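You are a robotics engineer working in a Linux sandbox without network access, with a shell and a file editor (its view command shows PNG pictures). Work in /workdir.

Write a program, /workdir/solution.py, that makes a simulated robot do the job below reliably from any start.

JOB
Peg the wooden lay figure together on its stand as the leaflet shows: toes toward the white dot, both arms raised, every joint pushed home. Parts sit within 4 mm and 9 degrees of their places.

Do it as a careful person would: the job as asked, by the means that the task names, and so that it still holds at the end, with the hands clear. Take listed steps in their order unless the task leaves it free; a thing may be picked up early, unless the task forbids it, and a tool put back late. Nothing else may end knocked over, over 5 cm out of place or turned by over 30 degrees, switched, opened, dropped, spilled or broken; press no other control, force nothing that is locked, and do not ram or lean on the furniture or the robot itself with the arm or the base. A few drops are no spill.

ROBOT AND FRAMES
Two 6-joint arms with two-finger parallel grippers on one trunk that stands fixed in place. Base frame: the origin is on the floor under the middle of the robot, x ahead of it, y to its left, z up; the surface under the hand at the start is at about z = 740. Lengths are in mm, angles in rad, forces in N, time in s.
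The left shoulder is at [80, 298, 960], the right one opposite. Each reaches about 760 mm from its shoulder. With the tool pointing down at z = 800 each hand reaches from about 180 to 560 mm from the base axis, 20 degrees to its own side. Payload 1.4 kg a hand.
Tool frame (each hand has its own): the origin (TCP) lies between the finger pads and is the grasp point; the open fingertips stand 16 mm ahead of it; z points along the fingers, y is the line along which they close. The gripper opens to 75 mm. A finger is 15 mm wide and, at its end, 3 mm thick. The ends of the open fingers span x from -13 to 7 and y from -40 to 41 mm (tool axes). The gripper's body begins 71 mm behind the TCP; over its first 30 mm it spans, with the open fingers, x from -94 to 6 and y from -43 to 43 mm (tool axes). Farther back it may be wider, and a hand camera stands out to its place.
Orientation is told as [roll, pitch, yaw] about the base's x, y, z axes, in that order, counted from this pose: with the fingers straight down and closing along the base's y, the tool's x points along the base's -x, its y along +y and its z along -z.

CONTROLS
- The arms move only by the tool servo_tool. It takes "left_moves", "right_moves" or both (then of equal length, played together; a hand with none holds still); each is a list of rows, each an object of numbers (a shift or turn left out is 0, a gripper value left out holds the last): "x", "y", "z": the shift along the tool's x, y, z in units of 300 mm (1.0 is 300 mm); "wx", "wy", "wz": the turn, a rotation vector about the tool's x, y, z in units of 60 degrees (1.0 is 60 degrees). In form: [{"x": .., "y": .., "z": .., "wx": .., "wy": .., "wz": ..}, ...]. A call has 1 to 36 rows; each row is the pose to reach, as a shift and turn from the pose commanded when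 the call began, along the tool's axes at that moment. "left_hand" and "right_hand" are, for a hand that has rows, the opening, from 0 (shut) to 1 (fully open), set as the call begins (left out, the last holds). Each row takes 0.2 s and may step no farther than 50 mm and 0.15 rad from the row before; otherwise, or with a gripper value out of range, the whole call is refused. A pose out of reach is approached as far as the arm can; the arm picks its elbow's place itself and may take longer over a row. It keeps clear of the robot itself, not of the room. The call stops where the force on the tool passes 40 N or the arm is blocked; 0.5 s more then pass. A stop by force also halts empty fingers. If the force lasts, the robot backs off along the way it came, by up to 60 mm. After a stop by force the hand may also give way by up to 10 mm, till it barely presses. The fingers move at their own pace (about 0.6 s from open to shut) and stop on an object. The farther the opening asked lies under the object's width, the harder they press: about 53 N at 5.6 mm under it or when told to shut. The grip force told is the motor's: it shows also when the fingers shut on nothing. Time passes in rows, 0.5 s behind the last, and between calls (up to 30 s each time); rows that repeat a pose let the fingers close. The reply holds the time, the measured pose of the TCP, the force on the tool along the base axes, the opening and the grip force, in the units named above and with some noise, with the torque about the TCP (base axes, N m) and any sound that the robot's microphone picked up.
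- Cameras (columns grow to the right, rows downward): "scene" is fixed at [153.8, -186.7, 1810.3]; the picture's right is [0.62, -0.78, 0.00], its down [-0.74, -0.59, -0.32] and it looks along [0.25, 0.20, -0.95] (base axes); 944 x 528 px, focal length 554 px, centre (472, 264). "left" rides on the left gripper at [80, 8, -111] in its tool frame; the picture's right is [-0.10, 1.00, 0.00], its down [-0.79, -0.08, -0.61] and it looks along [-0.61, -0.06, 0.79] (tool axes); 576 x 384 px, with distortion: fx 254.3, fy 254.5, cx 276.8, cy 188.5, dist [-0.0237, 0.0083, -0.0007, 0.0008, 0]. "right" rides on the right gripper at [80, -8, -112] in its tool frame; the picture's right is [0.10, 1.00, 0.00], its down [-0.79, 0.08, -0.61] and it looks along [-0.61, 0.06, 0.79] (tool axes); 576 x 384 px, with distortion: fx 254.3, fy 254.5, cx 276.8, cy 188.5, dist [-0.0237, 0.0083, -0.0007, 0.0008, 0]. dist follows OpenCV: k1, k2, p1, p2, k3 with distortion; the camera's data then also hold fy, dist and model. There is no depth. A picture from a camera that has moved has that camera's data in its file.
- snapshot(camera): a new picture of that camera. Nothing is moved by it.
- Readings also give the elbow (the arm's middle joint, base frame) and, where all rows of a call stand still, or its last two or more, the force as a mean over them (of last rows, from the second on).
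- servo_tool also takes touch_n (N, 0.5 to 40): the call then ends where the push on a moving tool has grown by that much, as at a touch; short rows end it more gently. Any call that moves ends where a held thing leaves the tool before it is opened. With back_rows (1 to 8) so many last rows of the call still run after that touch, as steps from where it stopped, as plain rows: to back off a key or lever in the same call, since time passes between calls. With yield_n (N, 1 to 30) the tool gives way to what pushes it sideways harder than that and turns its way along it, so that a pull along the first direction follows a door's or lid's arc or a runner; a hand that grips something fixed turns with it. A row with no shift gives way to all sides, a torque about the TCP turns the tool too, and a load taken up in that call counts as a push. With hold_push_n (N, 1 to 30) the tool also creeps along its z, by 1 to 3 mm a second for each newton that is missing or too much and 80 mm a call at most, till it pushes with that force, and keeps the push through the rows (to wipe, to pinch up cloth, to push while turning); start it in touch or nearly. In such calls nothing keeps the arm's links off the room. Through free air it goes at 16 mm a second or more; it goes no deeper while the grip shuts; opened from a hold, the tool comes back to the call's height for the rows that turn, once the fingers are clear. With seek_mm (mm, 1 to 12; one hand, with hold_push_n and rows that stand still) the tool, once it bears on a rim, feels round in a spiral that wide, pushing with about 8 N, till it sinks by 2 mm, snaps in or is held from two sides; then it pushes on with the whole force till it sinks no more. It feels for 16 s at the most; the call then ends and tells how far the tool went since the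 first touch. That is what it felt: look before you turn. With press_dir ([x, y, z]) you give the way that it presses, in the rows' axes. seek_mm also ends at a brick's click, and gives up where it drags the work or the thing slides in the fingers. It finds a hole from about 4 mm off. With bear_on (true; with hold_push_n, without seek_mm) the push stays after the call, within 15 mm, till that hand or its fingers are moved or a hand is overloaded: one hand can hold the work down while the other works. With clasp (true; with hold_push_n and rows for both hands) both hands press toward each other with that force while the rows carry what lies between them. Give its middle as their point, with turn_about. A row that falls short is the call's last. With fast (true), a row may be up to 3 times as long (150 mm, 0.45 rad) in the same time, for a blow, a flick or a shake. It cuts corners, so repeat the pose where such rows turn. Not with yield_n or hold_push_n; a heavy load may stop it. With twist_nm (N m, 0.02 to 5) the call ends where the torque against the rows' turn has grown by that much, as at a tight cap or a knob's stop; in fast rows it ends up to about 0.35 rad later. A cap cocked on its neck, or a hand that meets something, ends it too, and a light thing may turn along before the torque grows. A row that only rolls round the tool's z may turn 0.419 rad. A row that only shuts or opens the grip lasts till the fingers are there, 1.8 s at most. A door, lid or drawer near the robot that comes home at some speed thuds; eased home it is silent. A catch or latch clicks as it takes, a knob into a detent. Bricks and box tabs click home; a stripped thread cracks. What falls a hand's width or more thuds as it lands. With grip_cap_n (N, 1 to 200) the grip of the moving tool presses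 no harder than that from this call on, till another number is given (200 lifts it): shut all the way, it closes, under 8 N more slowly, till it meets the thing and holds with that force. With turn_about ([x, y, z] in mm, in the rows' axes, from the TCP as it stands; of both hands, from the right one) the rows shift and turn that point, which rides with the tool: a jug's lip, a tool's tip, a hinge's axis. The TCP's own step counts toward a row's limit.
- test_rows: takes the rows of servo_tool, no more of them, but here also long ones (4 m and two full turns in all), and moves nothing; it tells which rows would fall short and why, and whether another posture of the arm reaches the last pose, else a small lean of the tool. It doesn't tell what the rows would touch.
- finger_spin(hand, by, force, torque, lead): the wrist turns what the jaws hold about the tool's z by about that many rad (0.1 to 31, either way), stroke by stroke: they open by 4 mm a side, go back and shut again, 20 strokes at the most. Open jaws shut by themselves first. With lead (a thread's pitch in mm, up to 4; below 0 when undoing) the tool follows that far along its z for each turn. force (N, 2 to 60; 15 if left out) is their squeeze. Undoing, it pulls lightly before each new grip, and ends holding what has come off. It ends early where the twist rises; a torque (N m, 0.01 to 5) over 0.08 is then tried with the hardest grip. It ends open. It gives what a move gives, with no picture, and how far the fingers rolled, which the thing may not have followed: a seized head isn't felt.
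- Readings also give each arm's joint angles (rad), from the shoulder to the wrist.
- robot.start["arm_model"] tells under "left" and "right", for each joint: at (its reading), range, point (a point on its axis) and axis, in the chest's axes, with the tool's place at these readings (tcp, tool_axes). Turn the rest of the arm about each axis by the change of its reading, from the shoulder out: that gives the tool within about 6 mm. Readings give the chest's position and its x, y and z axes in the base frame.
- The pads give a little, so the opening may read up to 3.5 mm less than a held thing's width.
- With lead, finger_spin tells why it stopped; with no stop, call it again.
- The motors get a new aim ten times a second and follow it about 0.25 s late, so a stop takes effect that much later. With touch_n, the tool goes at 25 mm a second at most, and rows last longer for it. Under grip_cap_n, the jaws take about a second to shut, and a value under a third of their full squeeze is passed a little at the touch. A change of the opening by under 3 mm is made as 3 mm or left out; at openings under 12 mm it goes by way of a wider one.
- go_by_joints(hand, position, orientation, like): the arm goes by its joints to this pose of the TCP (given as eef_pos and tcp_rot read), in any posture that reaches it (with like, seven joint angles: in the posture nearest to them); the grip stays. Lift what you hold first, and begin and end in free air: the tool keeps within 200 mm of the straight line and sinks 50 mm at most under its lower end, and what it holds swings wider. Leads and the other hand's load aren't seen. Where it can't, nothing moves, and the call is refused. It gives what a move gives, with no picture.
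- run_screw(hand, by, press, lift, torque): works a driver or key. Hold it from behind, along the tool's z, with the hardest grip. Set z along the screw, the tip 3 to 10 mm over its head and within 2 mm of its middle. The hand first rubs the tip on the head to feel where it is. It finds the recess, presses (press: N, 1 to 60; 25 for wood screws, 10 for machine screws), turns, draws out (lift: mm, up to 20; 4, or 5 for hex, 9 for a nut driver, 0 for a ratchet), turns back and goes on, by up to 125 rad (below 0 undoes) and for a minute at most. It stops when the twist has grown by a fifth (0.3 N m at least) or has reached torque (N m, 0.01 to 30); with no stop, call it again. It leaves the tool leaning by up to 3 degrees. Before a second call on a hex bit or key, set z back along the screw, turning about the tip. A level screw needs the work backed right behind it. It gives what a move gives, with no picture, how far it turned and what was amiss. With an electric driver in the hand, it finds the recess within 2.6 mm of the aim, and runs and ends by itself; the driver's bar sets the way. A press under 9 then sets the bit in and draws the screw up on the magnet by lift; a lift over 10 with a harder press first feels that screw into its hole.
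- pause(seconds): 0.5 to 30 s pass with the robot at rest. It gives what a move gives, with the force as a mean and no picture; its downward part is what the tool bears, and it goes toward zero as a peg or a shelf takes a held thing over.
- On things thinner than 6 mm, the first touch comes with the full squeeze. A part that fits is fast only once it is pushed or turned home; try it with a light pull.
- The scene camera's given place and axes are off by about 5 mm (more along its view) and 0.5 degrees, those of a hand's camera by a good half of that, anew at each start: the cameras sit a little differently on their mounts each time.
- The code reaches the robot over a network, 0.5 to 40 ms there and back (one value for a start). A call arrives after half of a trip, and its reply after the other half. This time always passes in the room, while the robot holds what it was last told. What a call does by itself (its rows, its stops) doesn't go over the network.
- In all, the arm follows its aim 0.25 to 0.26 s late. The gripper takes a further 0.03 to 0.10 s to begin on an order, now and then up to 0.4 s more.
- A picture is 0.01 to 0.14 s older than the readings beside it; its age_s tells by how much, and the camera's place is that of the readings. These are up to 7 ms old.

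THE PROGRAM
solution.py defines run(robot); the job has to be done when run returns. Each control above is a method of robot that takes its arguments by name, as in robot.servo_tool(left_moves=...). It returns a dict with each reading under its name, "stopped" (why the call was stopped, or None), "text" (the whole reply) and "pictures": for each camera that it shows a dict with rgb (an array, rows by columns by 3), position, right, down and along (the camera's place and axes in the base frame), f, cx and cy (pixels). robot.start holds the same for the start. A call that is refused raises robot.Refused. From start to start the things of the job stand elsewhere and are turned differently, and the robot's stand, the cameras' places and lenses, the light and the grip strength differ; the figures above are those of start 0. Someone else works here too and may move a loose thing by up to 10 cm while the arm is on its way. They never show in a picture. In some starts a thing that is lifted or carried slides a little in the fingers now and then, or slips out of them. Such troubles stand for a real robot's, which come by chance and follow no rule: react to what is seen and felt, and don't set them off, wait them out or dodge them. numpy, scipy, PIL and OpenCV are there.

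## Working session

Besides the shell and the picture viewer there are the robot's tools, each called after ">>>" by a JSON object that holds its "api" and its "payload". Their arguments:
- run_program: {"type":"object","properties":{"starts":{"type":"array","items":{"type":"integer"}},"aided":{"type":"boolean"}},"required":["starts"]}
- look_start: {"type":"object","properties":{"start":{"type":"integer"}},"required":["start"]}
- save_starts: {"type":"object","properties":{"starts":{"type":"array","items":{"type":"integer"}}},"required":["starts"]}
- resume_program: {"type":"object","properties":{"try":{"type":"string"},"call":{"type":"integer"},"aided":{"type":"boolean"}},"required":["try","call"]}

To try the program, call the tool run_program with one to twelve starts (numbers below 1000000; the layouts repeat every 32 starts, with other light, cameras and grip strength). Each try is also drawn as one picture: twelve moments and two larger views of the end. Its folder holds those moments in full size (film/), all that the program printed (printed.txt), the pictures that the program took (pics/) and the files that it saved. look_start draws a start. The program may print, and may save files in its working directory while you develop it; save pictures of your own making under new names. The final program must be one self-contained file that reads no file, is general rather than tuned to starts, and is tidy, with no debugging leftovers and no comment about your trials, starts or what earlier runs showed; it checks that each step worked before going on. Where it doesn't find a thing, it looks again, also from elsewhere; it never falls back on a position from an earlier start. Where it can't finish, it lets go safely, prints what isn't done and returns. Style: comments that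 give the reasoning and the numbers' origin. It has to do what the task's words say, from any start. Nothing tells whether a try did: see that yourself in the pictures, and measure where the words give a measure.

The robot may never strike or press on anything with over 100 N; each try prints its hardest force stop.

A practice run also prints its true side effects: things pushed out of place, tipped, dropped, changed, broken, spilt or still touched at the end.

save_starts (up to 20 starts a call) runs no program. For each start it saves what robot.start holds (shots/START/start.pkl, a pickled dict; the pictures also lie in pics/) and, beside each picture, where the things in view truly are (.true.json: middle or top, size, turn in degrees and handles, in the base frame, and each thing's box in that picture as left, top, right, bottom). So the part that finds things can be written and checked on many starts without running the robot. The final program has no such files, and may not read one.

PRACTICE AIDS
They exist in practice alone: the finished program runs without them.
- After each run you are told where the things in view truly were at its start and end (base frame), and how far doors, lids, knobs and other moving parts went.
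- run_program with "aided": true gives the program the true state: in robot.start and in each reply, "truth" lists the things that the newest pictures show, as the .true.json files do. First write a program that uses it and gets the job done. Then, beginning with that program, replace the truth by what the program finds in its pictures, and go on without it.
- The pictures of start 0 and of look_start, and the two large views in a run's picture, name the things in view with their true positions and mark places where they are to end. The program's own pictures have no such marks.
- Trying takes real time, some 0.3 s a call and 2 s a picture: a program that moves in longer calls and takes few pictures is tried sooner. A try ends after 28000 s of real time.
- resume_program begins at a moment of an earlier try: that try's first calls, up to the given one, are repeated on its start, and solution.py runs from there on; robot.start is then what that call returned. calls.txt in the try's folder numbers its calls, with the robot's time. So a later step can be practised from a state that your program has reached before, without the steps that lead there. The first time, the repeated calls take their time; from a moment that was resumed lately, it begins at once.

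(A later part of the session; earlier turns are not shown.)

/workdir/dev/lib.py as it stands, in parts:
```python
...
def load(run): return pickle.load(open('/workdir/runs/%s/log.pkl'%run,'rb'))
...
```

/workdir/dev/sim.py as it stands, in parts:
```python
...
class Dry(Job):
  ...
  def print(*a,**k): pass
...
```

View /workdir/v/ends.jpg

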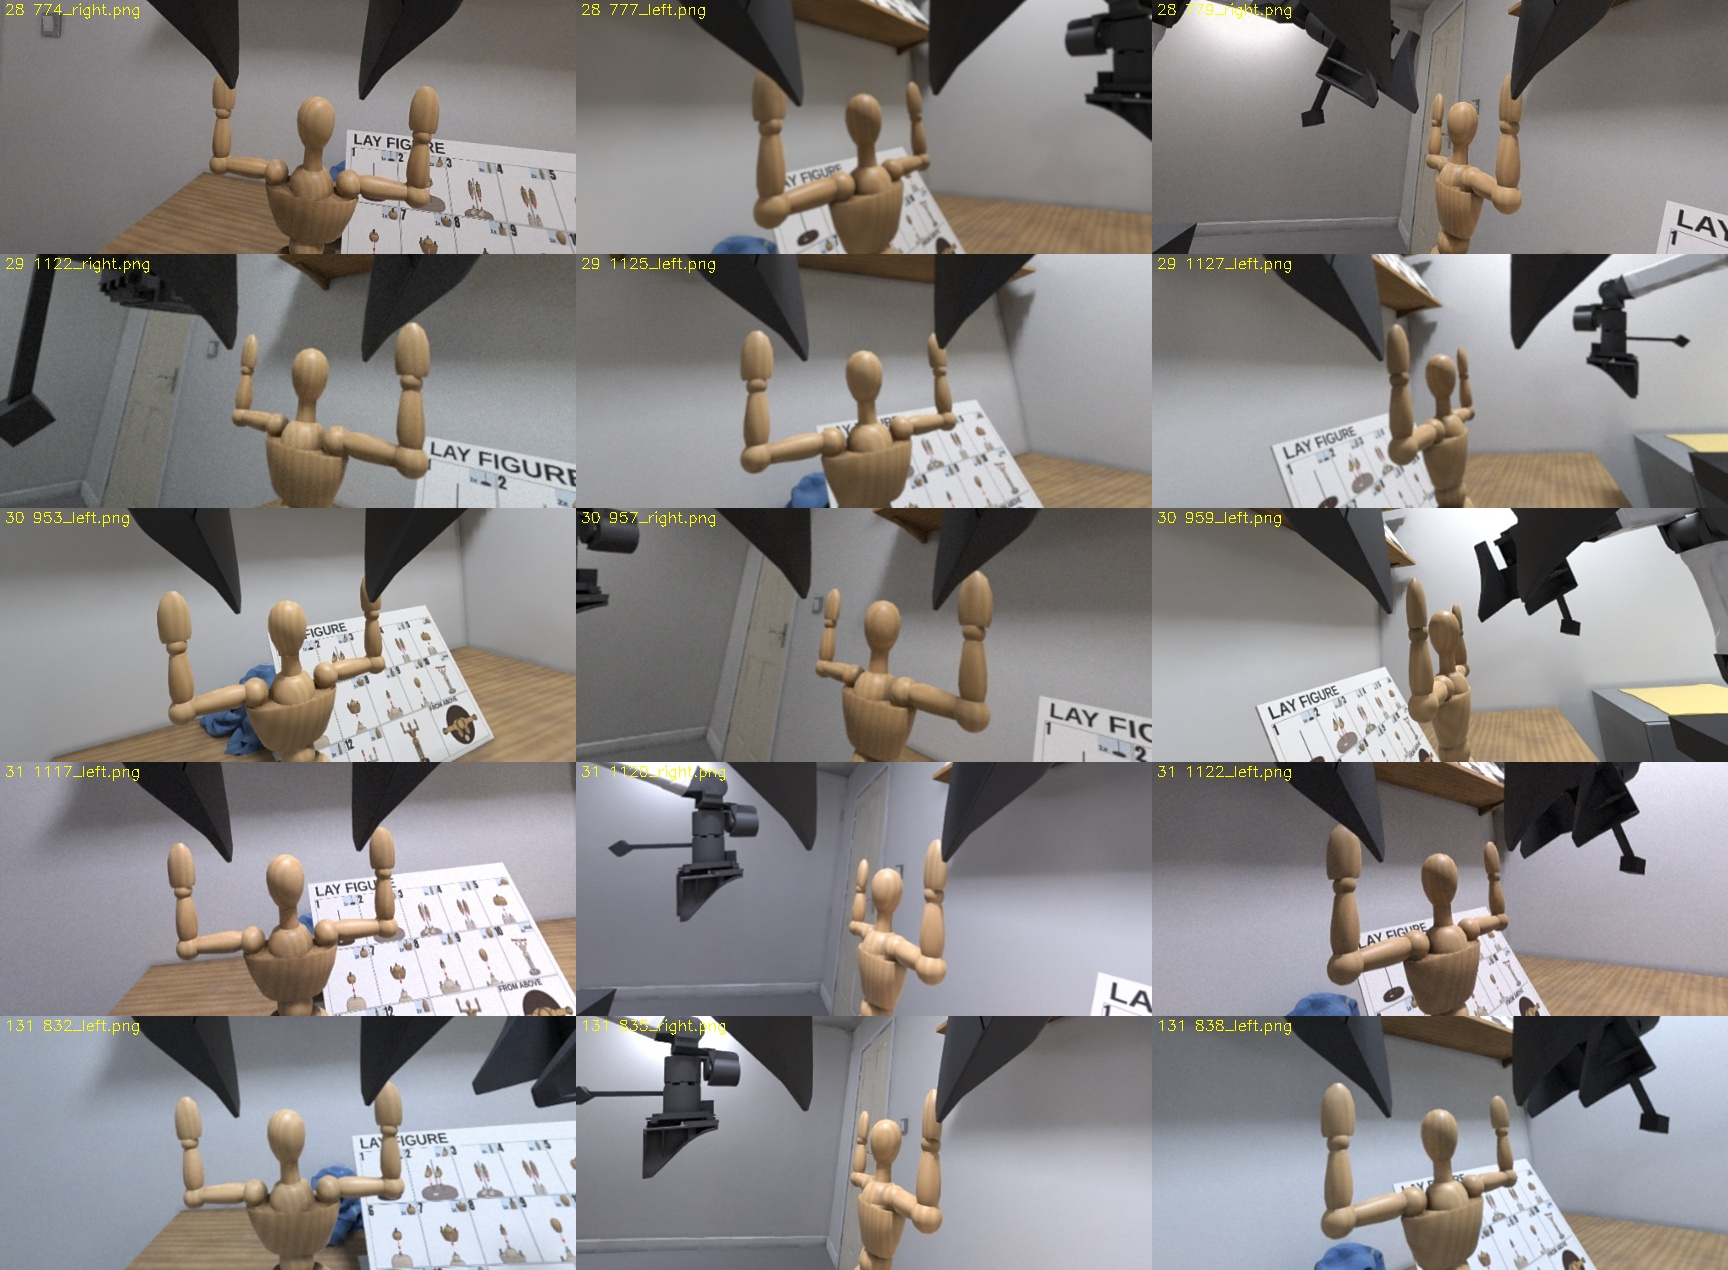

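```bash
cd /workdir && cat > /tmp/sheet2.py <<'E'
import sys,glob,cv2,numpy as np,json,os
d,a,b,out=sys.argv[1],int(sys.argv[2]),int(sys.argv[3]),sys.argv[4]
step=int(sys.argv[5]) if len(sys.argv)>5 else 1
fs=sorted([f for f in glob.glob(d+'/pics/*.png') if a<=int(os.path.basename(f).split('_')[0])<=b],key=lambda f:int(os.path.basename(f).split('_')[0]))
print(len(fs))
ims=[]
for f in fs[::step][:80]:
    im=cv2.resize(cv2.rotate(cv2.imread(f)[0:260,130:430],cv2.ROTATE_180),(180,156),interpolation=cv2.INTER_AREA)
    cv2.putText(im,os.path.basename(f)[:-4],(4,12),0,0.4,(0,255,255),1)
    ims.append(im)
while len(ims)%10: ims.append(np.zeros_like(ims[0]))
cv2.imwrite(out,np.vstack([np.hstack(ims[i:i+10]) for i in range(0,len(ims),10)]))
E
python3 /tmp/sheet2.py runs/038_start31 950 1116 v/s31.jpg; grep -h -E "hand has left|on the hand" runs/03[0-5]_*/printed.txt runs/03[0-5]_*/out.txt 2>/dev/null | cut -c1-120 | sort | uniq -c | head -20; grep -h -o -E "the [a-z ]+ has left" runs/0[23]*/printed.txt | sort | uniq -c
```

```text
73
      2 Setback: the fingers closed to 0.0 mm on the hand, not to 21.
      2 Setback: the hand has left the right hand.
      1 TROUBLE the fingers closed to 0.0 mm on the hand, not to 21 call 643 t 869 [-180.   31.   77.] [-345. -476.  250.]
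      1 TROUBLE the fingers closed to 0.0 mm on the hand, not to 21 call 653 t 968 [133. 307.  59.] [  88. -214.  125.]
      1 TROUBLE the hand has left the right hand call 520 t 704 [-38.  30. 393.] [ -7. -84. 376.]
      1 TROUBLE the hand has left the right hand call 805 t 1107 [-252.  405.  249.] [-177.   45.  150.]
      8 the arm has left
      3 the foot has left
      1 the forearm has left
      3 the hand has left
      2 the head has left
      4 the pelvis has left
      1 the thigh has left
      9 the torso has left
```

View /workdir/v/s31.jpg

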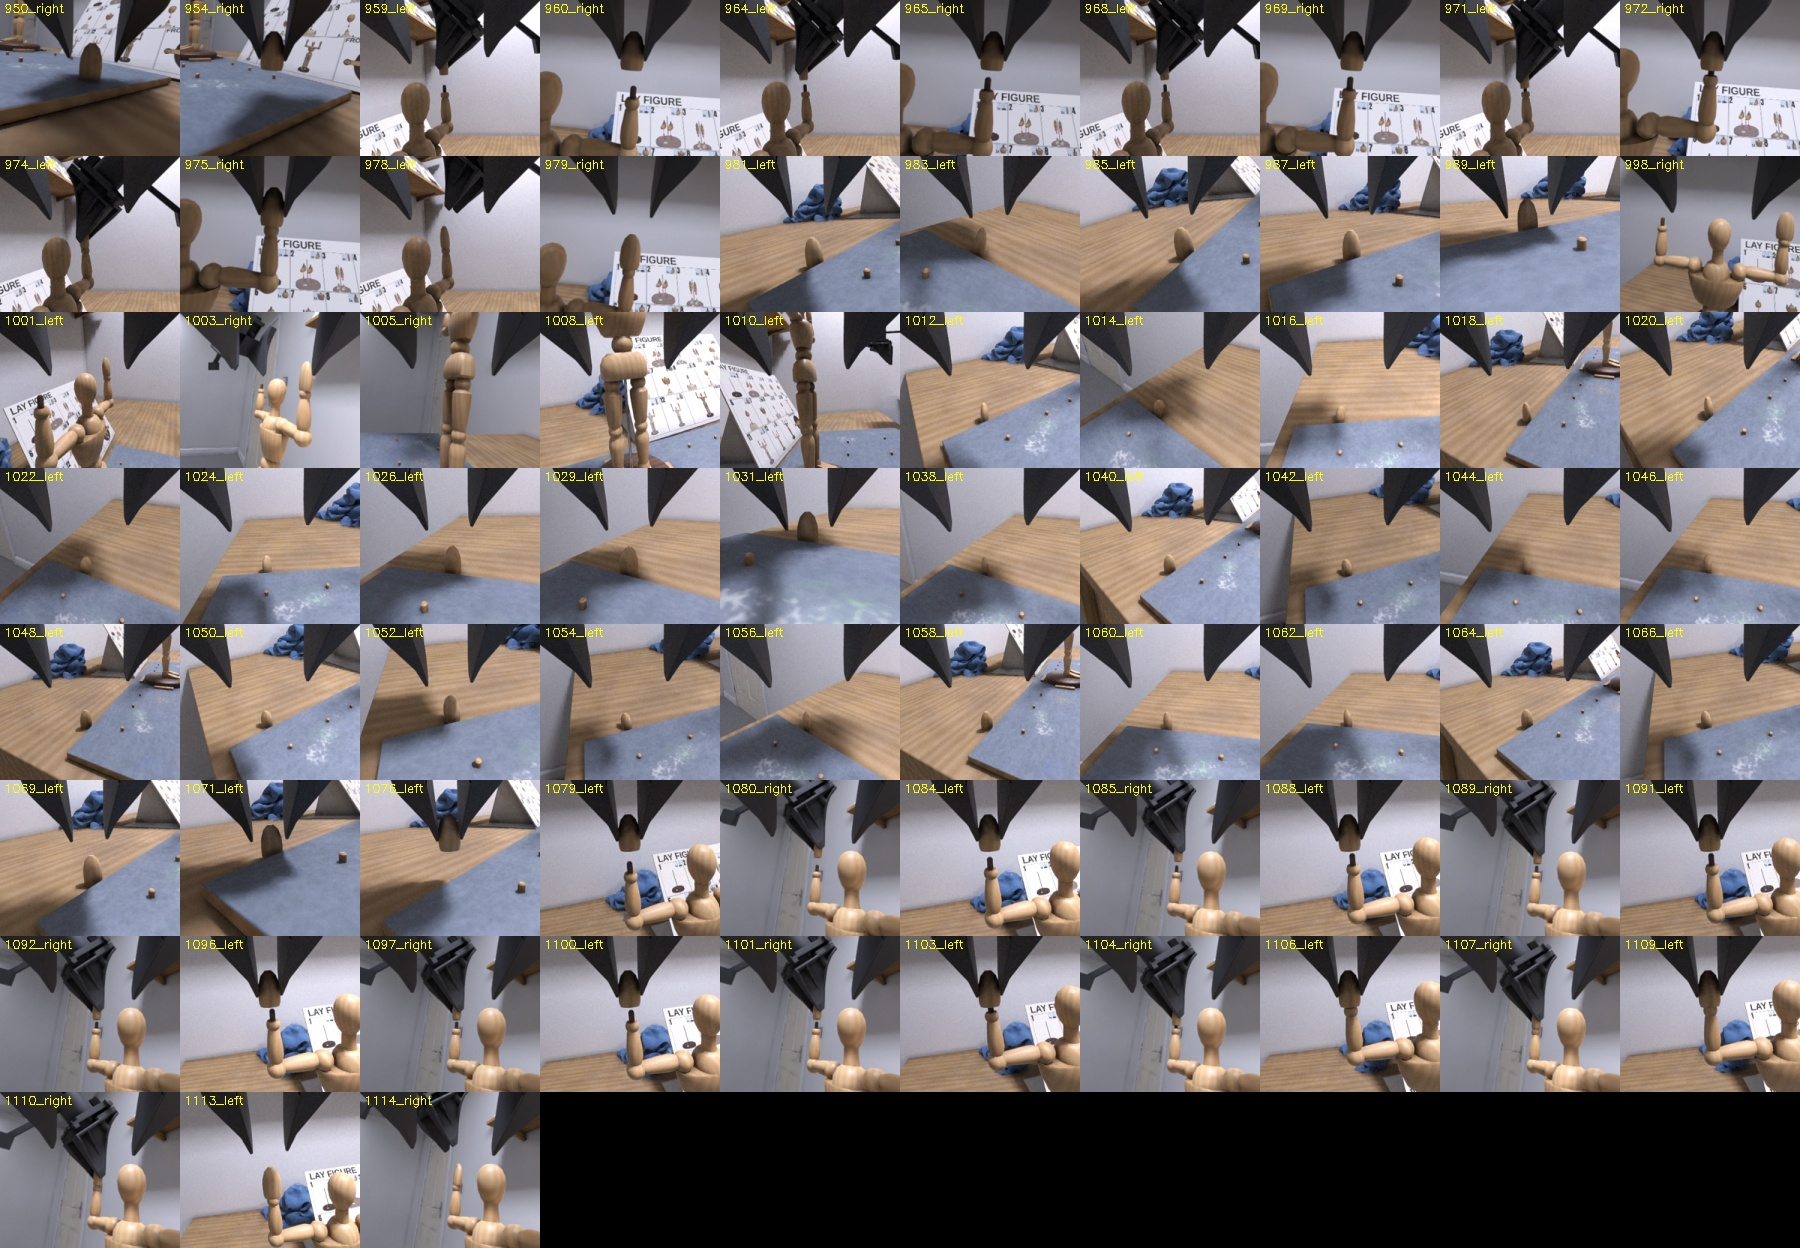

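```bash
cd /workdir && python3 /tmp/sheet2.py runs/038_start29 945 1120 v/s29.jpg
```

```text
85
```

View /workdir/v/s29.jpg

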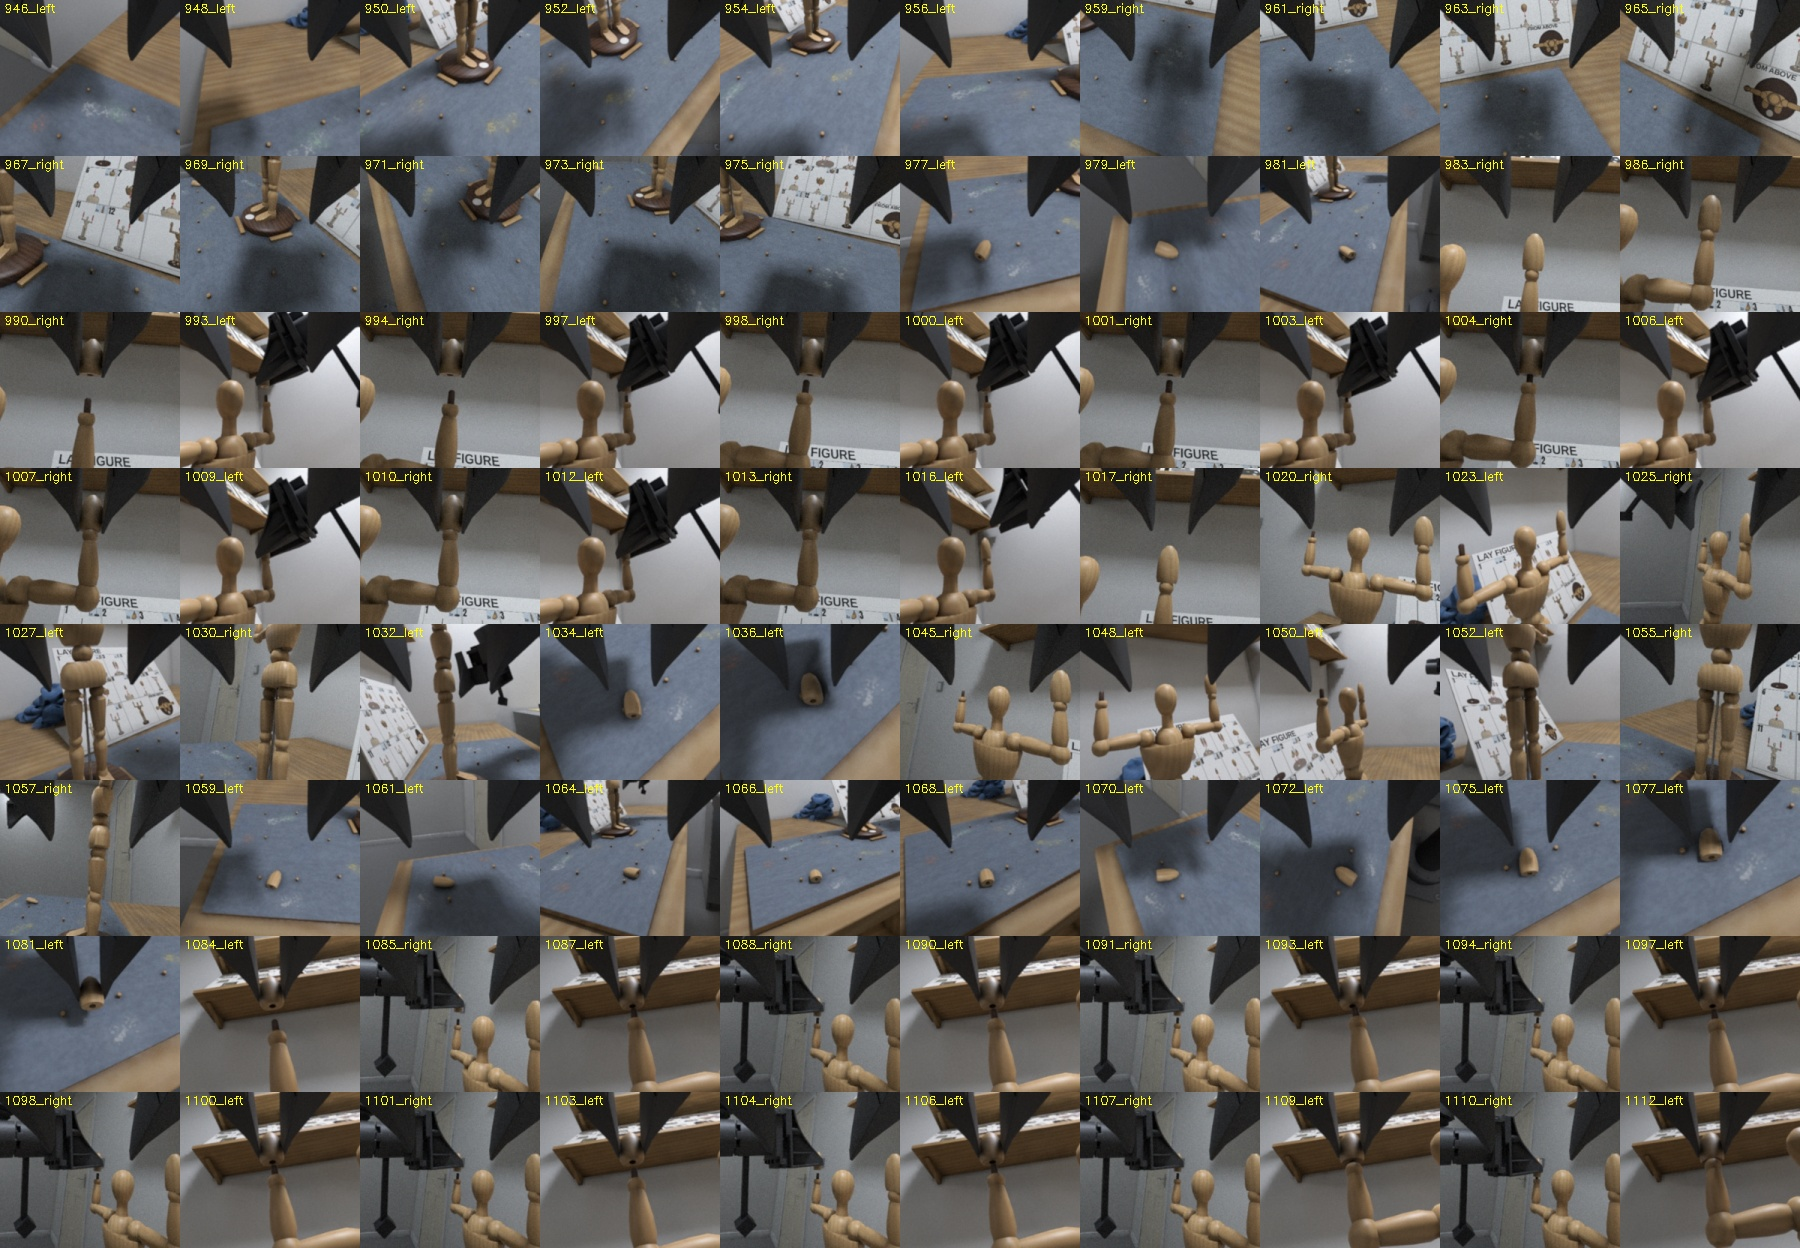

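```bash
cd /workdir && python3 /tmp/sheet2.py runs/038_start29 815 945 v/s29.jpg; grep -n -v -E "servo_tool|snapshot" runs/038_start29/calls.txt; sed -n 1,169p src/s6_hand.py | grep -n -E "^(SWEEP|EASY|def |class |[A-Z_, ]+ =)" ; sed -n 1,40p src/s5s_search.py
```

```text
54
495:495 646.5 s pause
5:def ball_row(a, b, radius, count):
9:def ball_gap(a, a_radii, b, b_radii):
16:WEDGE_Z = (-50, -42, -31, -22, -11, 0, 10, 16)
17:WEDGE_X = (-94, -66, -52, -44, -34, -24, -15, -8)
18:WEDGE_THICK = (23.5, 21, 16, 12.5, 8.2, 5.7, 3.8, 3)
20:LINK_BALLS = {0: np.array([(0, 0, -50, 46)]),
26:CAMERA_BALL = np.array([84, 8, -119, 17])
28:UPPER_ARM, TO_WRIST = 7, 16
30:TRUNK_LOW, TRUNK_HIGH = np.array([-200, -445, 790]), np.array([178, 445, 880])
33:STAND_TIERS = ((65, 20), (84, 8))
35:RUN_UP = np.array([.4, .25, .25, .5, .6, .8]) * DEG
37:LIFTING = np.array([0, .3, .3, 0, 0, 0]) * DEG
38:SIDEWAYS = np.array([True, False, False, False, True, True])
40:STIFFNESS = np.array([380., 400., 330., 12., 12., 12.])
42:SWEEP = np.array([2, 2, 1.5, 1, 1, .7])
43:EASY_POSTURES = np.array([(-1.2, -.5, .7, -1., -1.3, -1.9), (1.2, 1.3, 2.3, 1.4, 1.3, 1.9)])
46:def jaw_distance(p, opening, solid=False):
59:def jaw_points(opening, across=2):
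68:def jaw_shape(opening, whole):
78:def subdivide(path, step, swing):
91:class Hand:
113:        M = shift(*reply[self.name + '_eef_pos'])
# ---------------------------------------------------------------------------------------------
# Searching for parts: likely spots on the ground, then every shape and pose at each spot
# ---------------------------------------------------------------------------------------------

# Outlines are stored for 400 directions of sight (10 degrees apart), edges for 16 directions.
GOLDEN_ANGLE = np.pi * (3 - np.sqrt(5))
SIGHTS = Rotation.from_euler('yz', np.c_[np.arccos(np.linspace(-.9975, .9975, 400)),
                                         np.arange(400) * GOLDEN_ANGLE]).as_matrix()
EDGE_WAYS = np.c_[np.cos(np.arange(16) * np.pi / 8), np.sin(np.arange(16) * np.pi / 8)]
# What an outline point scores where the picture can't tell.
UNSEEN = 0.3
# The leaflet is an A3 sheet that leans back; the middle of its lower edge lies near this place.
LEAFLET = shift(123, -240, TABLE_Z) @ turn(1, 30 * DEG)


def off_mat(points):
    """How far the points lie outside the mat's edge; below zero they lie on it."""
    return box_distance(points[..., :2], MAT_LOW, MAT_HIGH)


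def ground(points):
    """The height of the stand's top, the mat or the table under the points."""
    return np.where(norm(points[..., :2]) < 56, 20, np.where(off_mat(points) < 0, 0, TABLE_Z))


def cover(view, bodies):
    """Marks the pixels that the grippers and these bodies take; the search passes over them."""
    mask = np.zeros(view.rgb.shape[:2], np.uint8)
    for body in view.screens + [body for body in bodies if view.shows(body.centre, body.shape.radius)]:
        for local in (view.local(carry(body.pose, piece.corners)) for piece in body.shape.pieces):
            if (local[:, 2] > 15).sum() > 2:
                uv = np.clip(view.pixels(local[local[:, 2] > 15]), -3000, 3000)
                cv2.fillConvexPoly(mask, cv2.convexHull(uv.round().astype(np.int32)), 1)
    view.covered = cv2.dilate(mask, np.ones((3, 3), np.uint8)) > 0
    view.cache.pop('edges', None)


def edge_maps(view):
    """For each outward direction: how well (0 to 255) a pixel does as the outline of something wooden."""
    if 'edges' not in view.cache:
```

View /workdir/v/s29.jpg

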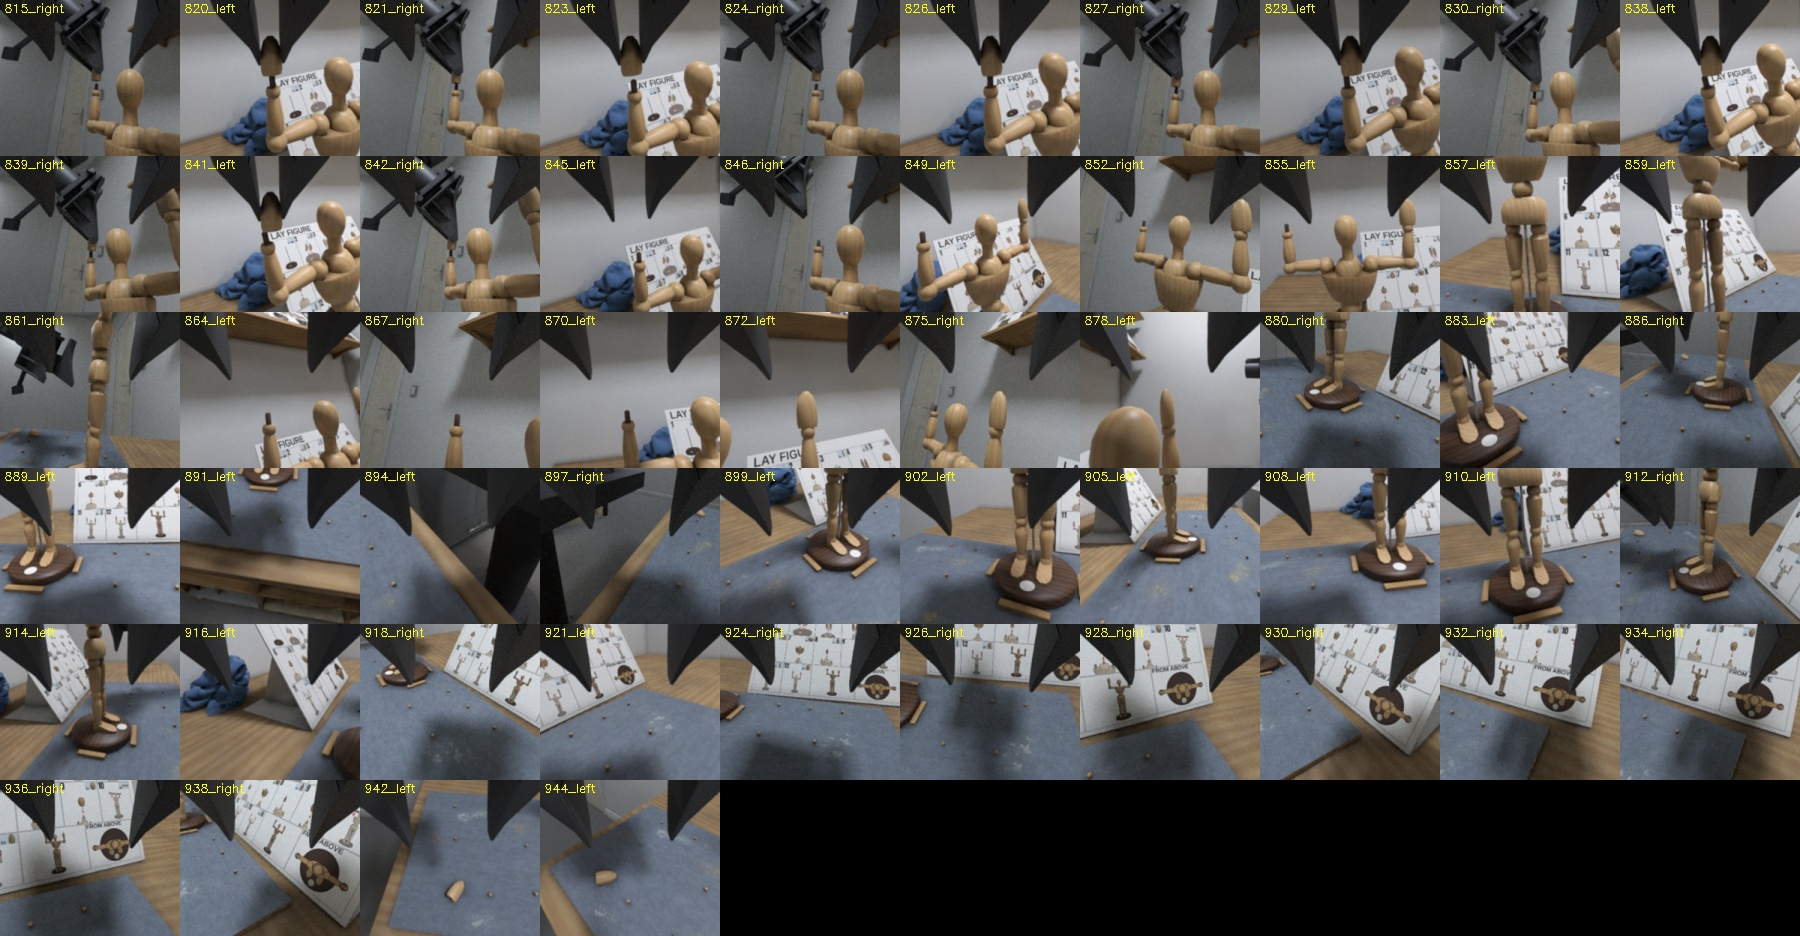

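```bash
cd /workdir && python3 - <<'E'
import cv2,numpy as np,glob,os,json
d='runs/038_start29/pics/'
L=[823,826,829,838,841,845];R=[824,827,830,839,842,846]
rows=[]
for ns,name,box in ((L,'left',(40,190,215,345)),(R,'right',(40,190,215,345))):
    ims=[]
    for n in ns:
        im=cv2.imread(d+f'{n}_{name}.png')[box[0]:box[1],box[2]:box[3]]
        im=cv2.resize(cv2.rotate(im,cv2.ROTATE_180),None,fx=2.3,fy=2.3,interpolation=cv2.INTER_CUBIC)
        im=np.clip(im*1.3,0,255).astype(np.uint8)
        cv2.putText(im,f'{n}',(4,14),0,0.5,(0,255,255),1); ims.append(im)
    rows.append(np.hstack(ims))
cv2.imwrite('v/s29b.jpg',np.vstack(rows))
for n in (799,802,805,808,811,814,817,820,823,826,829,838,841,845):
    for f in glob.glob(d+f'{n}_left.json'): print(n,json.load(open(f))['position'])
E
ls runs/038_start29/pics | grep png | sort -n | awk -F_ '$1>=785 && $1<=846' | tr '\n' ' '; cat src/s5_fit.py
```

```text
802 [422.9, -88.4, 793.1]
814 [423.5, 219.3, 1125.0]
820 [424.5, 222.1, 1123.9]
823 [427.0, 226.3, 1127.0]
826 [428.0, 228.1, 1117.4]
829 [430.3, 234.3, 1110.6]
838 [429.2, 242.1, 1105.5]
841 [428.4, 243.4, 1105.6]
845 [407.8, 254.6, 1154.4]
785_right.png 787_left.png 788_right.png 790_left.png 791_right.png 793_left.png 794_right.png 797_left.png 798_right.png 800_left.png 802_left.png 806_left.png 810_left.png 811_right.png 814_left.png 815_right.png 820_left.png 821_right.png 823_left.png 824_right.png 826_left.png 827_right.png 829_left.png 830_right.png 838_left.png 839_right.png 841_left.png 842_right.png 845_left.png 846_right.png # ---------------------------------------------------------------------------------------------
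# Fitting shapes to pictures by their outlines
# ---------------------------------------------------------------------------------------------

def outline(view, body, spacing):
    """Points (own frame) on the outline of the body's pieces, their outward normals in the picture,
    and the number of the piece that each lies on."""
    found = []
    for k, piece in enumerate(body.shape.pieces):
        uv = view.project(carry(body.pose, piece.corners))
        a = cv2.convexHull(uv.astype(np.float32), returnPoints=False)[:, 0]
        b = np.roll(a, -1)
        sides = uv[b] - uv[a]
        run = np.r_[0, np.cumsum(norm(sides))]
        count = int(np.clip(run[-1] / spacing, 8, 150))
        at = (np.arange(count) + 0.5) * run[-1] / count
        side = np.clip(np.searchsorted(run, at) - 1, 0, len(a) - 1)
        t = ((at - run[side]) / np.maximum(np.diff(run)[side], 1e-9))[:, None]
        found.append((piece.corners[a[side]] * (1 - t) + piece.corners[b[side]] * t,
                      unit(sides[side, ::-1] * [1, -1]), np.full(count, k)))
    return [np.concatenate(column) for column in zip(*found)]


def in_sight(view, points, finish, others, own=None, pieces=None):
    """Which outline points nothing hides, and which of them have no wood of a part right behind."""
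    eye = view.pose[:3, 3]
    seen = view.inside(view.project(points), 3) & (view.local(points)[:, 2] > 30)
    clear = np.ones(len(points), bool)
    rays = unit(points - eye)
    for body in others:
        if norm(np.cross(rays, body.centre - eye)).min() > body.shape.radius + 2:
            continue
        back = inv(body.pose)
        own_eye, own_points = carry(back, eye), carry(back, points)
        for k, piece in enumerate(body.shape.pieces):
            at = piece.crossing(own_eye, own_points, 0.4 if body is own else 1.)
            if body is own:
                at[pieces == k] = np.inf
            seen &= at > 1
            if piece.finish == WOOD:
                clear &= np.isinf(at) | (finish != WOOD)
    return seen, seen & clear


def visible_outline(view, body, others, spacing=2.5):
    """The part of the body's outline that should show as an edge: points, normals and finishes."""
    points, normals, pieces = outline(view, body, spacing)
    finish = np.array([p.finish for p in body.shape.pieces])[pieces]
    around = [body] + [b for b in others if b is not body] + view.screens
    keep = in_sight(view, carry(body.pose, points), finish, around, body, pieces)[1]
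    return points[keep], normals[keep], finish[keep]


def edge_profiles(view, uv, normals, reach):
    """The strength of edges along each normal, and the offsets (pixels) that it is given for. A change
    of colour counts more than one of brightness, which a shadow makes too."""
    offsets = np.arange(-reach - 1, reach + 1.01, 0.5)
    profile = sample(view.smooth, uv[:, None] + offsets[:, None] * normals[:, None])
    change = (profile[:, 2:] - profile[:, :-2]) * np.sqrt(80 / (profile.mean((1, 2), keepdims=True) + 10))
    grey = change.mean(2, keepdims=True)
    return np.sqrt(grey[..., 0] ** 2 + 4 * ((change - grey) ** 2).sum(2)), offsets[1:-1]


def find_edges(view, uv, normals, reach):
    """How far (pixels) along each normal the best edge lies, and its strength."""
    strength, offsets = edge_profiles(view, uv, normals, reach)
    return peak_offset(strength * np.exp(-(offsets / (2 * reach)) ** 2), offsets)


def sidestep(view, bodies, others):
    """The shift of a camera, up to 5 mm across its view, that puts the most of some outlines on edges.
    A fit that sets out farther off may take one side of a peg for the other."""
    steps = grid(*[np.arange(-5, 5.1, .5)] * 2, [0])
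    score = np.full(len(steps), 100.)
    for body in bodies:
        if view.shows(body.centre, body.shape.radius):
            points, normals, _ = visible_outline(view, body, others)
            if len(points) > 5:
                local = view.local(carry(body.pose, points))
                strength, offsets = edge_profiles(view, view.pixels(local), normals, 14)
                slide = -np.einsum('ni,nij->nj', normals, view.flow(local)) @ steps.T
                at = np.interp(slide, offsets, range(len(offsets))).round().astype(int)
                score += np.sqrt(np.take_along_axis(strength, at, 1)).sum(0)
    return view.pose[:3, :3] @ steps[np.argmax(score * (1 - 0.01 * norm(steps)))]


def fit(bodies, views, others=(), reaches=(5, 3.5, 2.5, 1.5, 1.5), keep_views=False):
    """Moves the bodies and the views, each within its spread, until the outlines lie on edges.

    Each body gets its support (the share of its visible outline that lies on an edge), the number
    of points that this rests on, and the same share for its pegs alone."""
    things = list(bodies) + list(views)
    starts = [thing.pose for thing in things]
    axes = [np.kron(np.eye(2), body.pose[:3, :3]) / body.spread[:, None] for body in bodies]
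    priors = [A.T @ A for A in axes] + [np.linalg.inv(view.cov) for view in views]
    for reach in reaches:
        H = block_diag(*priors)
        pull = np.concatenate([P @ gap(thing.pose, start) for P, thing, start in zip(priors, things, starts)])
        hits = [[np.zeros((0, 2), bool)] for _ in bodies]
        for (i, body), (j, view) in itertools.product(enumerate(bodies), enumerate(views, len(bodies))):
            if not view.shows(body.centre, body.shape.radius):
                continue
            points, normals, finish = visible_outline(view, body, list(bodies) + list(others))
            if len(points) < 6:
                continue
            local = view.local(carry(body.pose, points))
            uv = view.pixels(local)
            miss, strength = find_edges(view, uv, normals, reach)
            # Neighbouring points share their errors, hence the factor; an edge on the ground has a shadow.
            weight = (strength > 4) * (abs(miss) < reach) / (3 * ((0.1 + 0.15 * reach) ** 2 + miss ** 2))
            weight *= np.where(carry(body.pose, points)[:, 2] < 1.5, 0.3, 1)
            push = np.einsum('ni,nij->nj', normals, view.flow(local)) @ view.pose[:3, :3].T @ body.pose[:3, :3]
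            J = np.c_[push, np.cross(points, push) * DEG, np.einsum('ni,nij->nj', normals, view.own_flow(local))]
            # An outline may come out 2 % or 0.3 pixels too large or small; that says little about distance.
            swell = np.c_[0.02 * ((uv - view.project(body.centre)) * normals).sum(1), np.full(len(uv), 0.3)]
            weighed = J.T * weight
            weighed -= weighed @ swell @ np.linalg.solve(swell.T * weight @ swell + np.eye(2), swell.T * weight)
            at = np.r_[6 * i:6 * i + 6, 6 * j:6 * j + 6]
            H[np.ix_(at, at)] += weighed @ J
            pull[at] += weighed @ miss
            hits[i].append(np.c_[(strength > 4) & (abs(miss) < 0.8), finish == DARK])
        cov = np.linalg.inv(H)
        for thing, step in zip(things, (cov @ pull).reshape(-1, 6)):
            thing.pose = thing.pose @ motion(step)
    for i, body in enumerate(bodies):
        found, dark = np.concatenate(hits[i]).T
        body.support, body.points = found.sum() / (len(found) + 5), len(found)
        body.peg = (found[dark].sum() + 3) / (dark.sum() + 3)
    for j, view in enumerate(views, len(bodies)):
        if keep_views:
            view.cov = cov[6 * j:6 * j + 6, 6 * j:6 * j + 6]
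        else:
            view.pose = starts[j]
```

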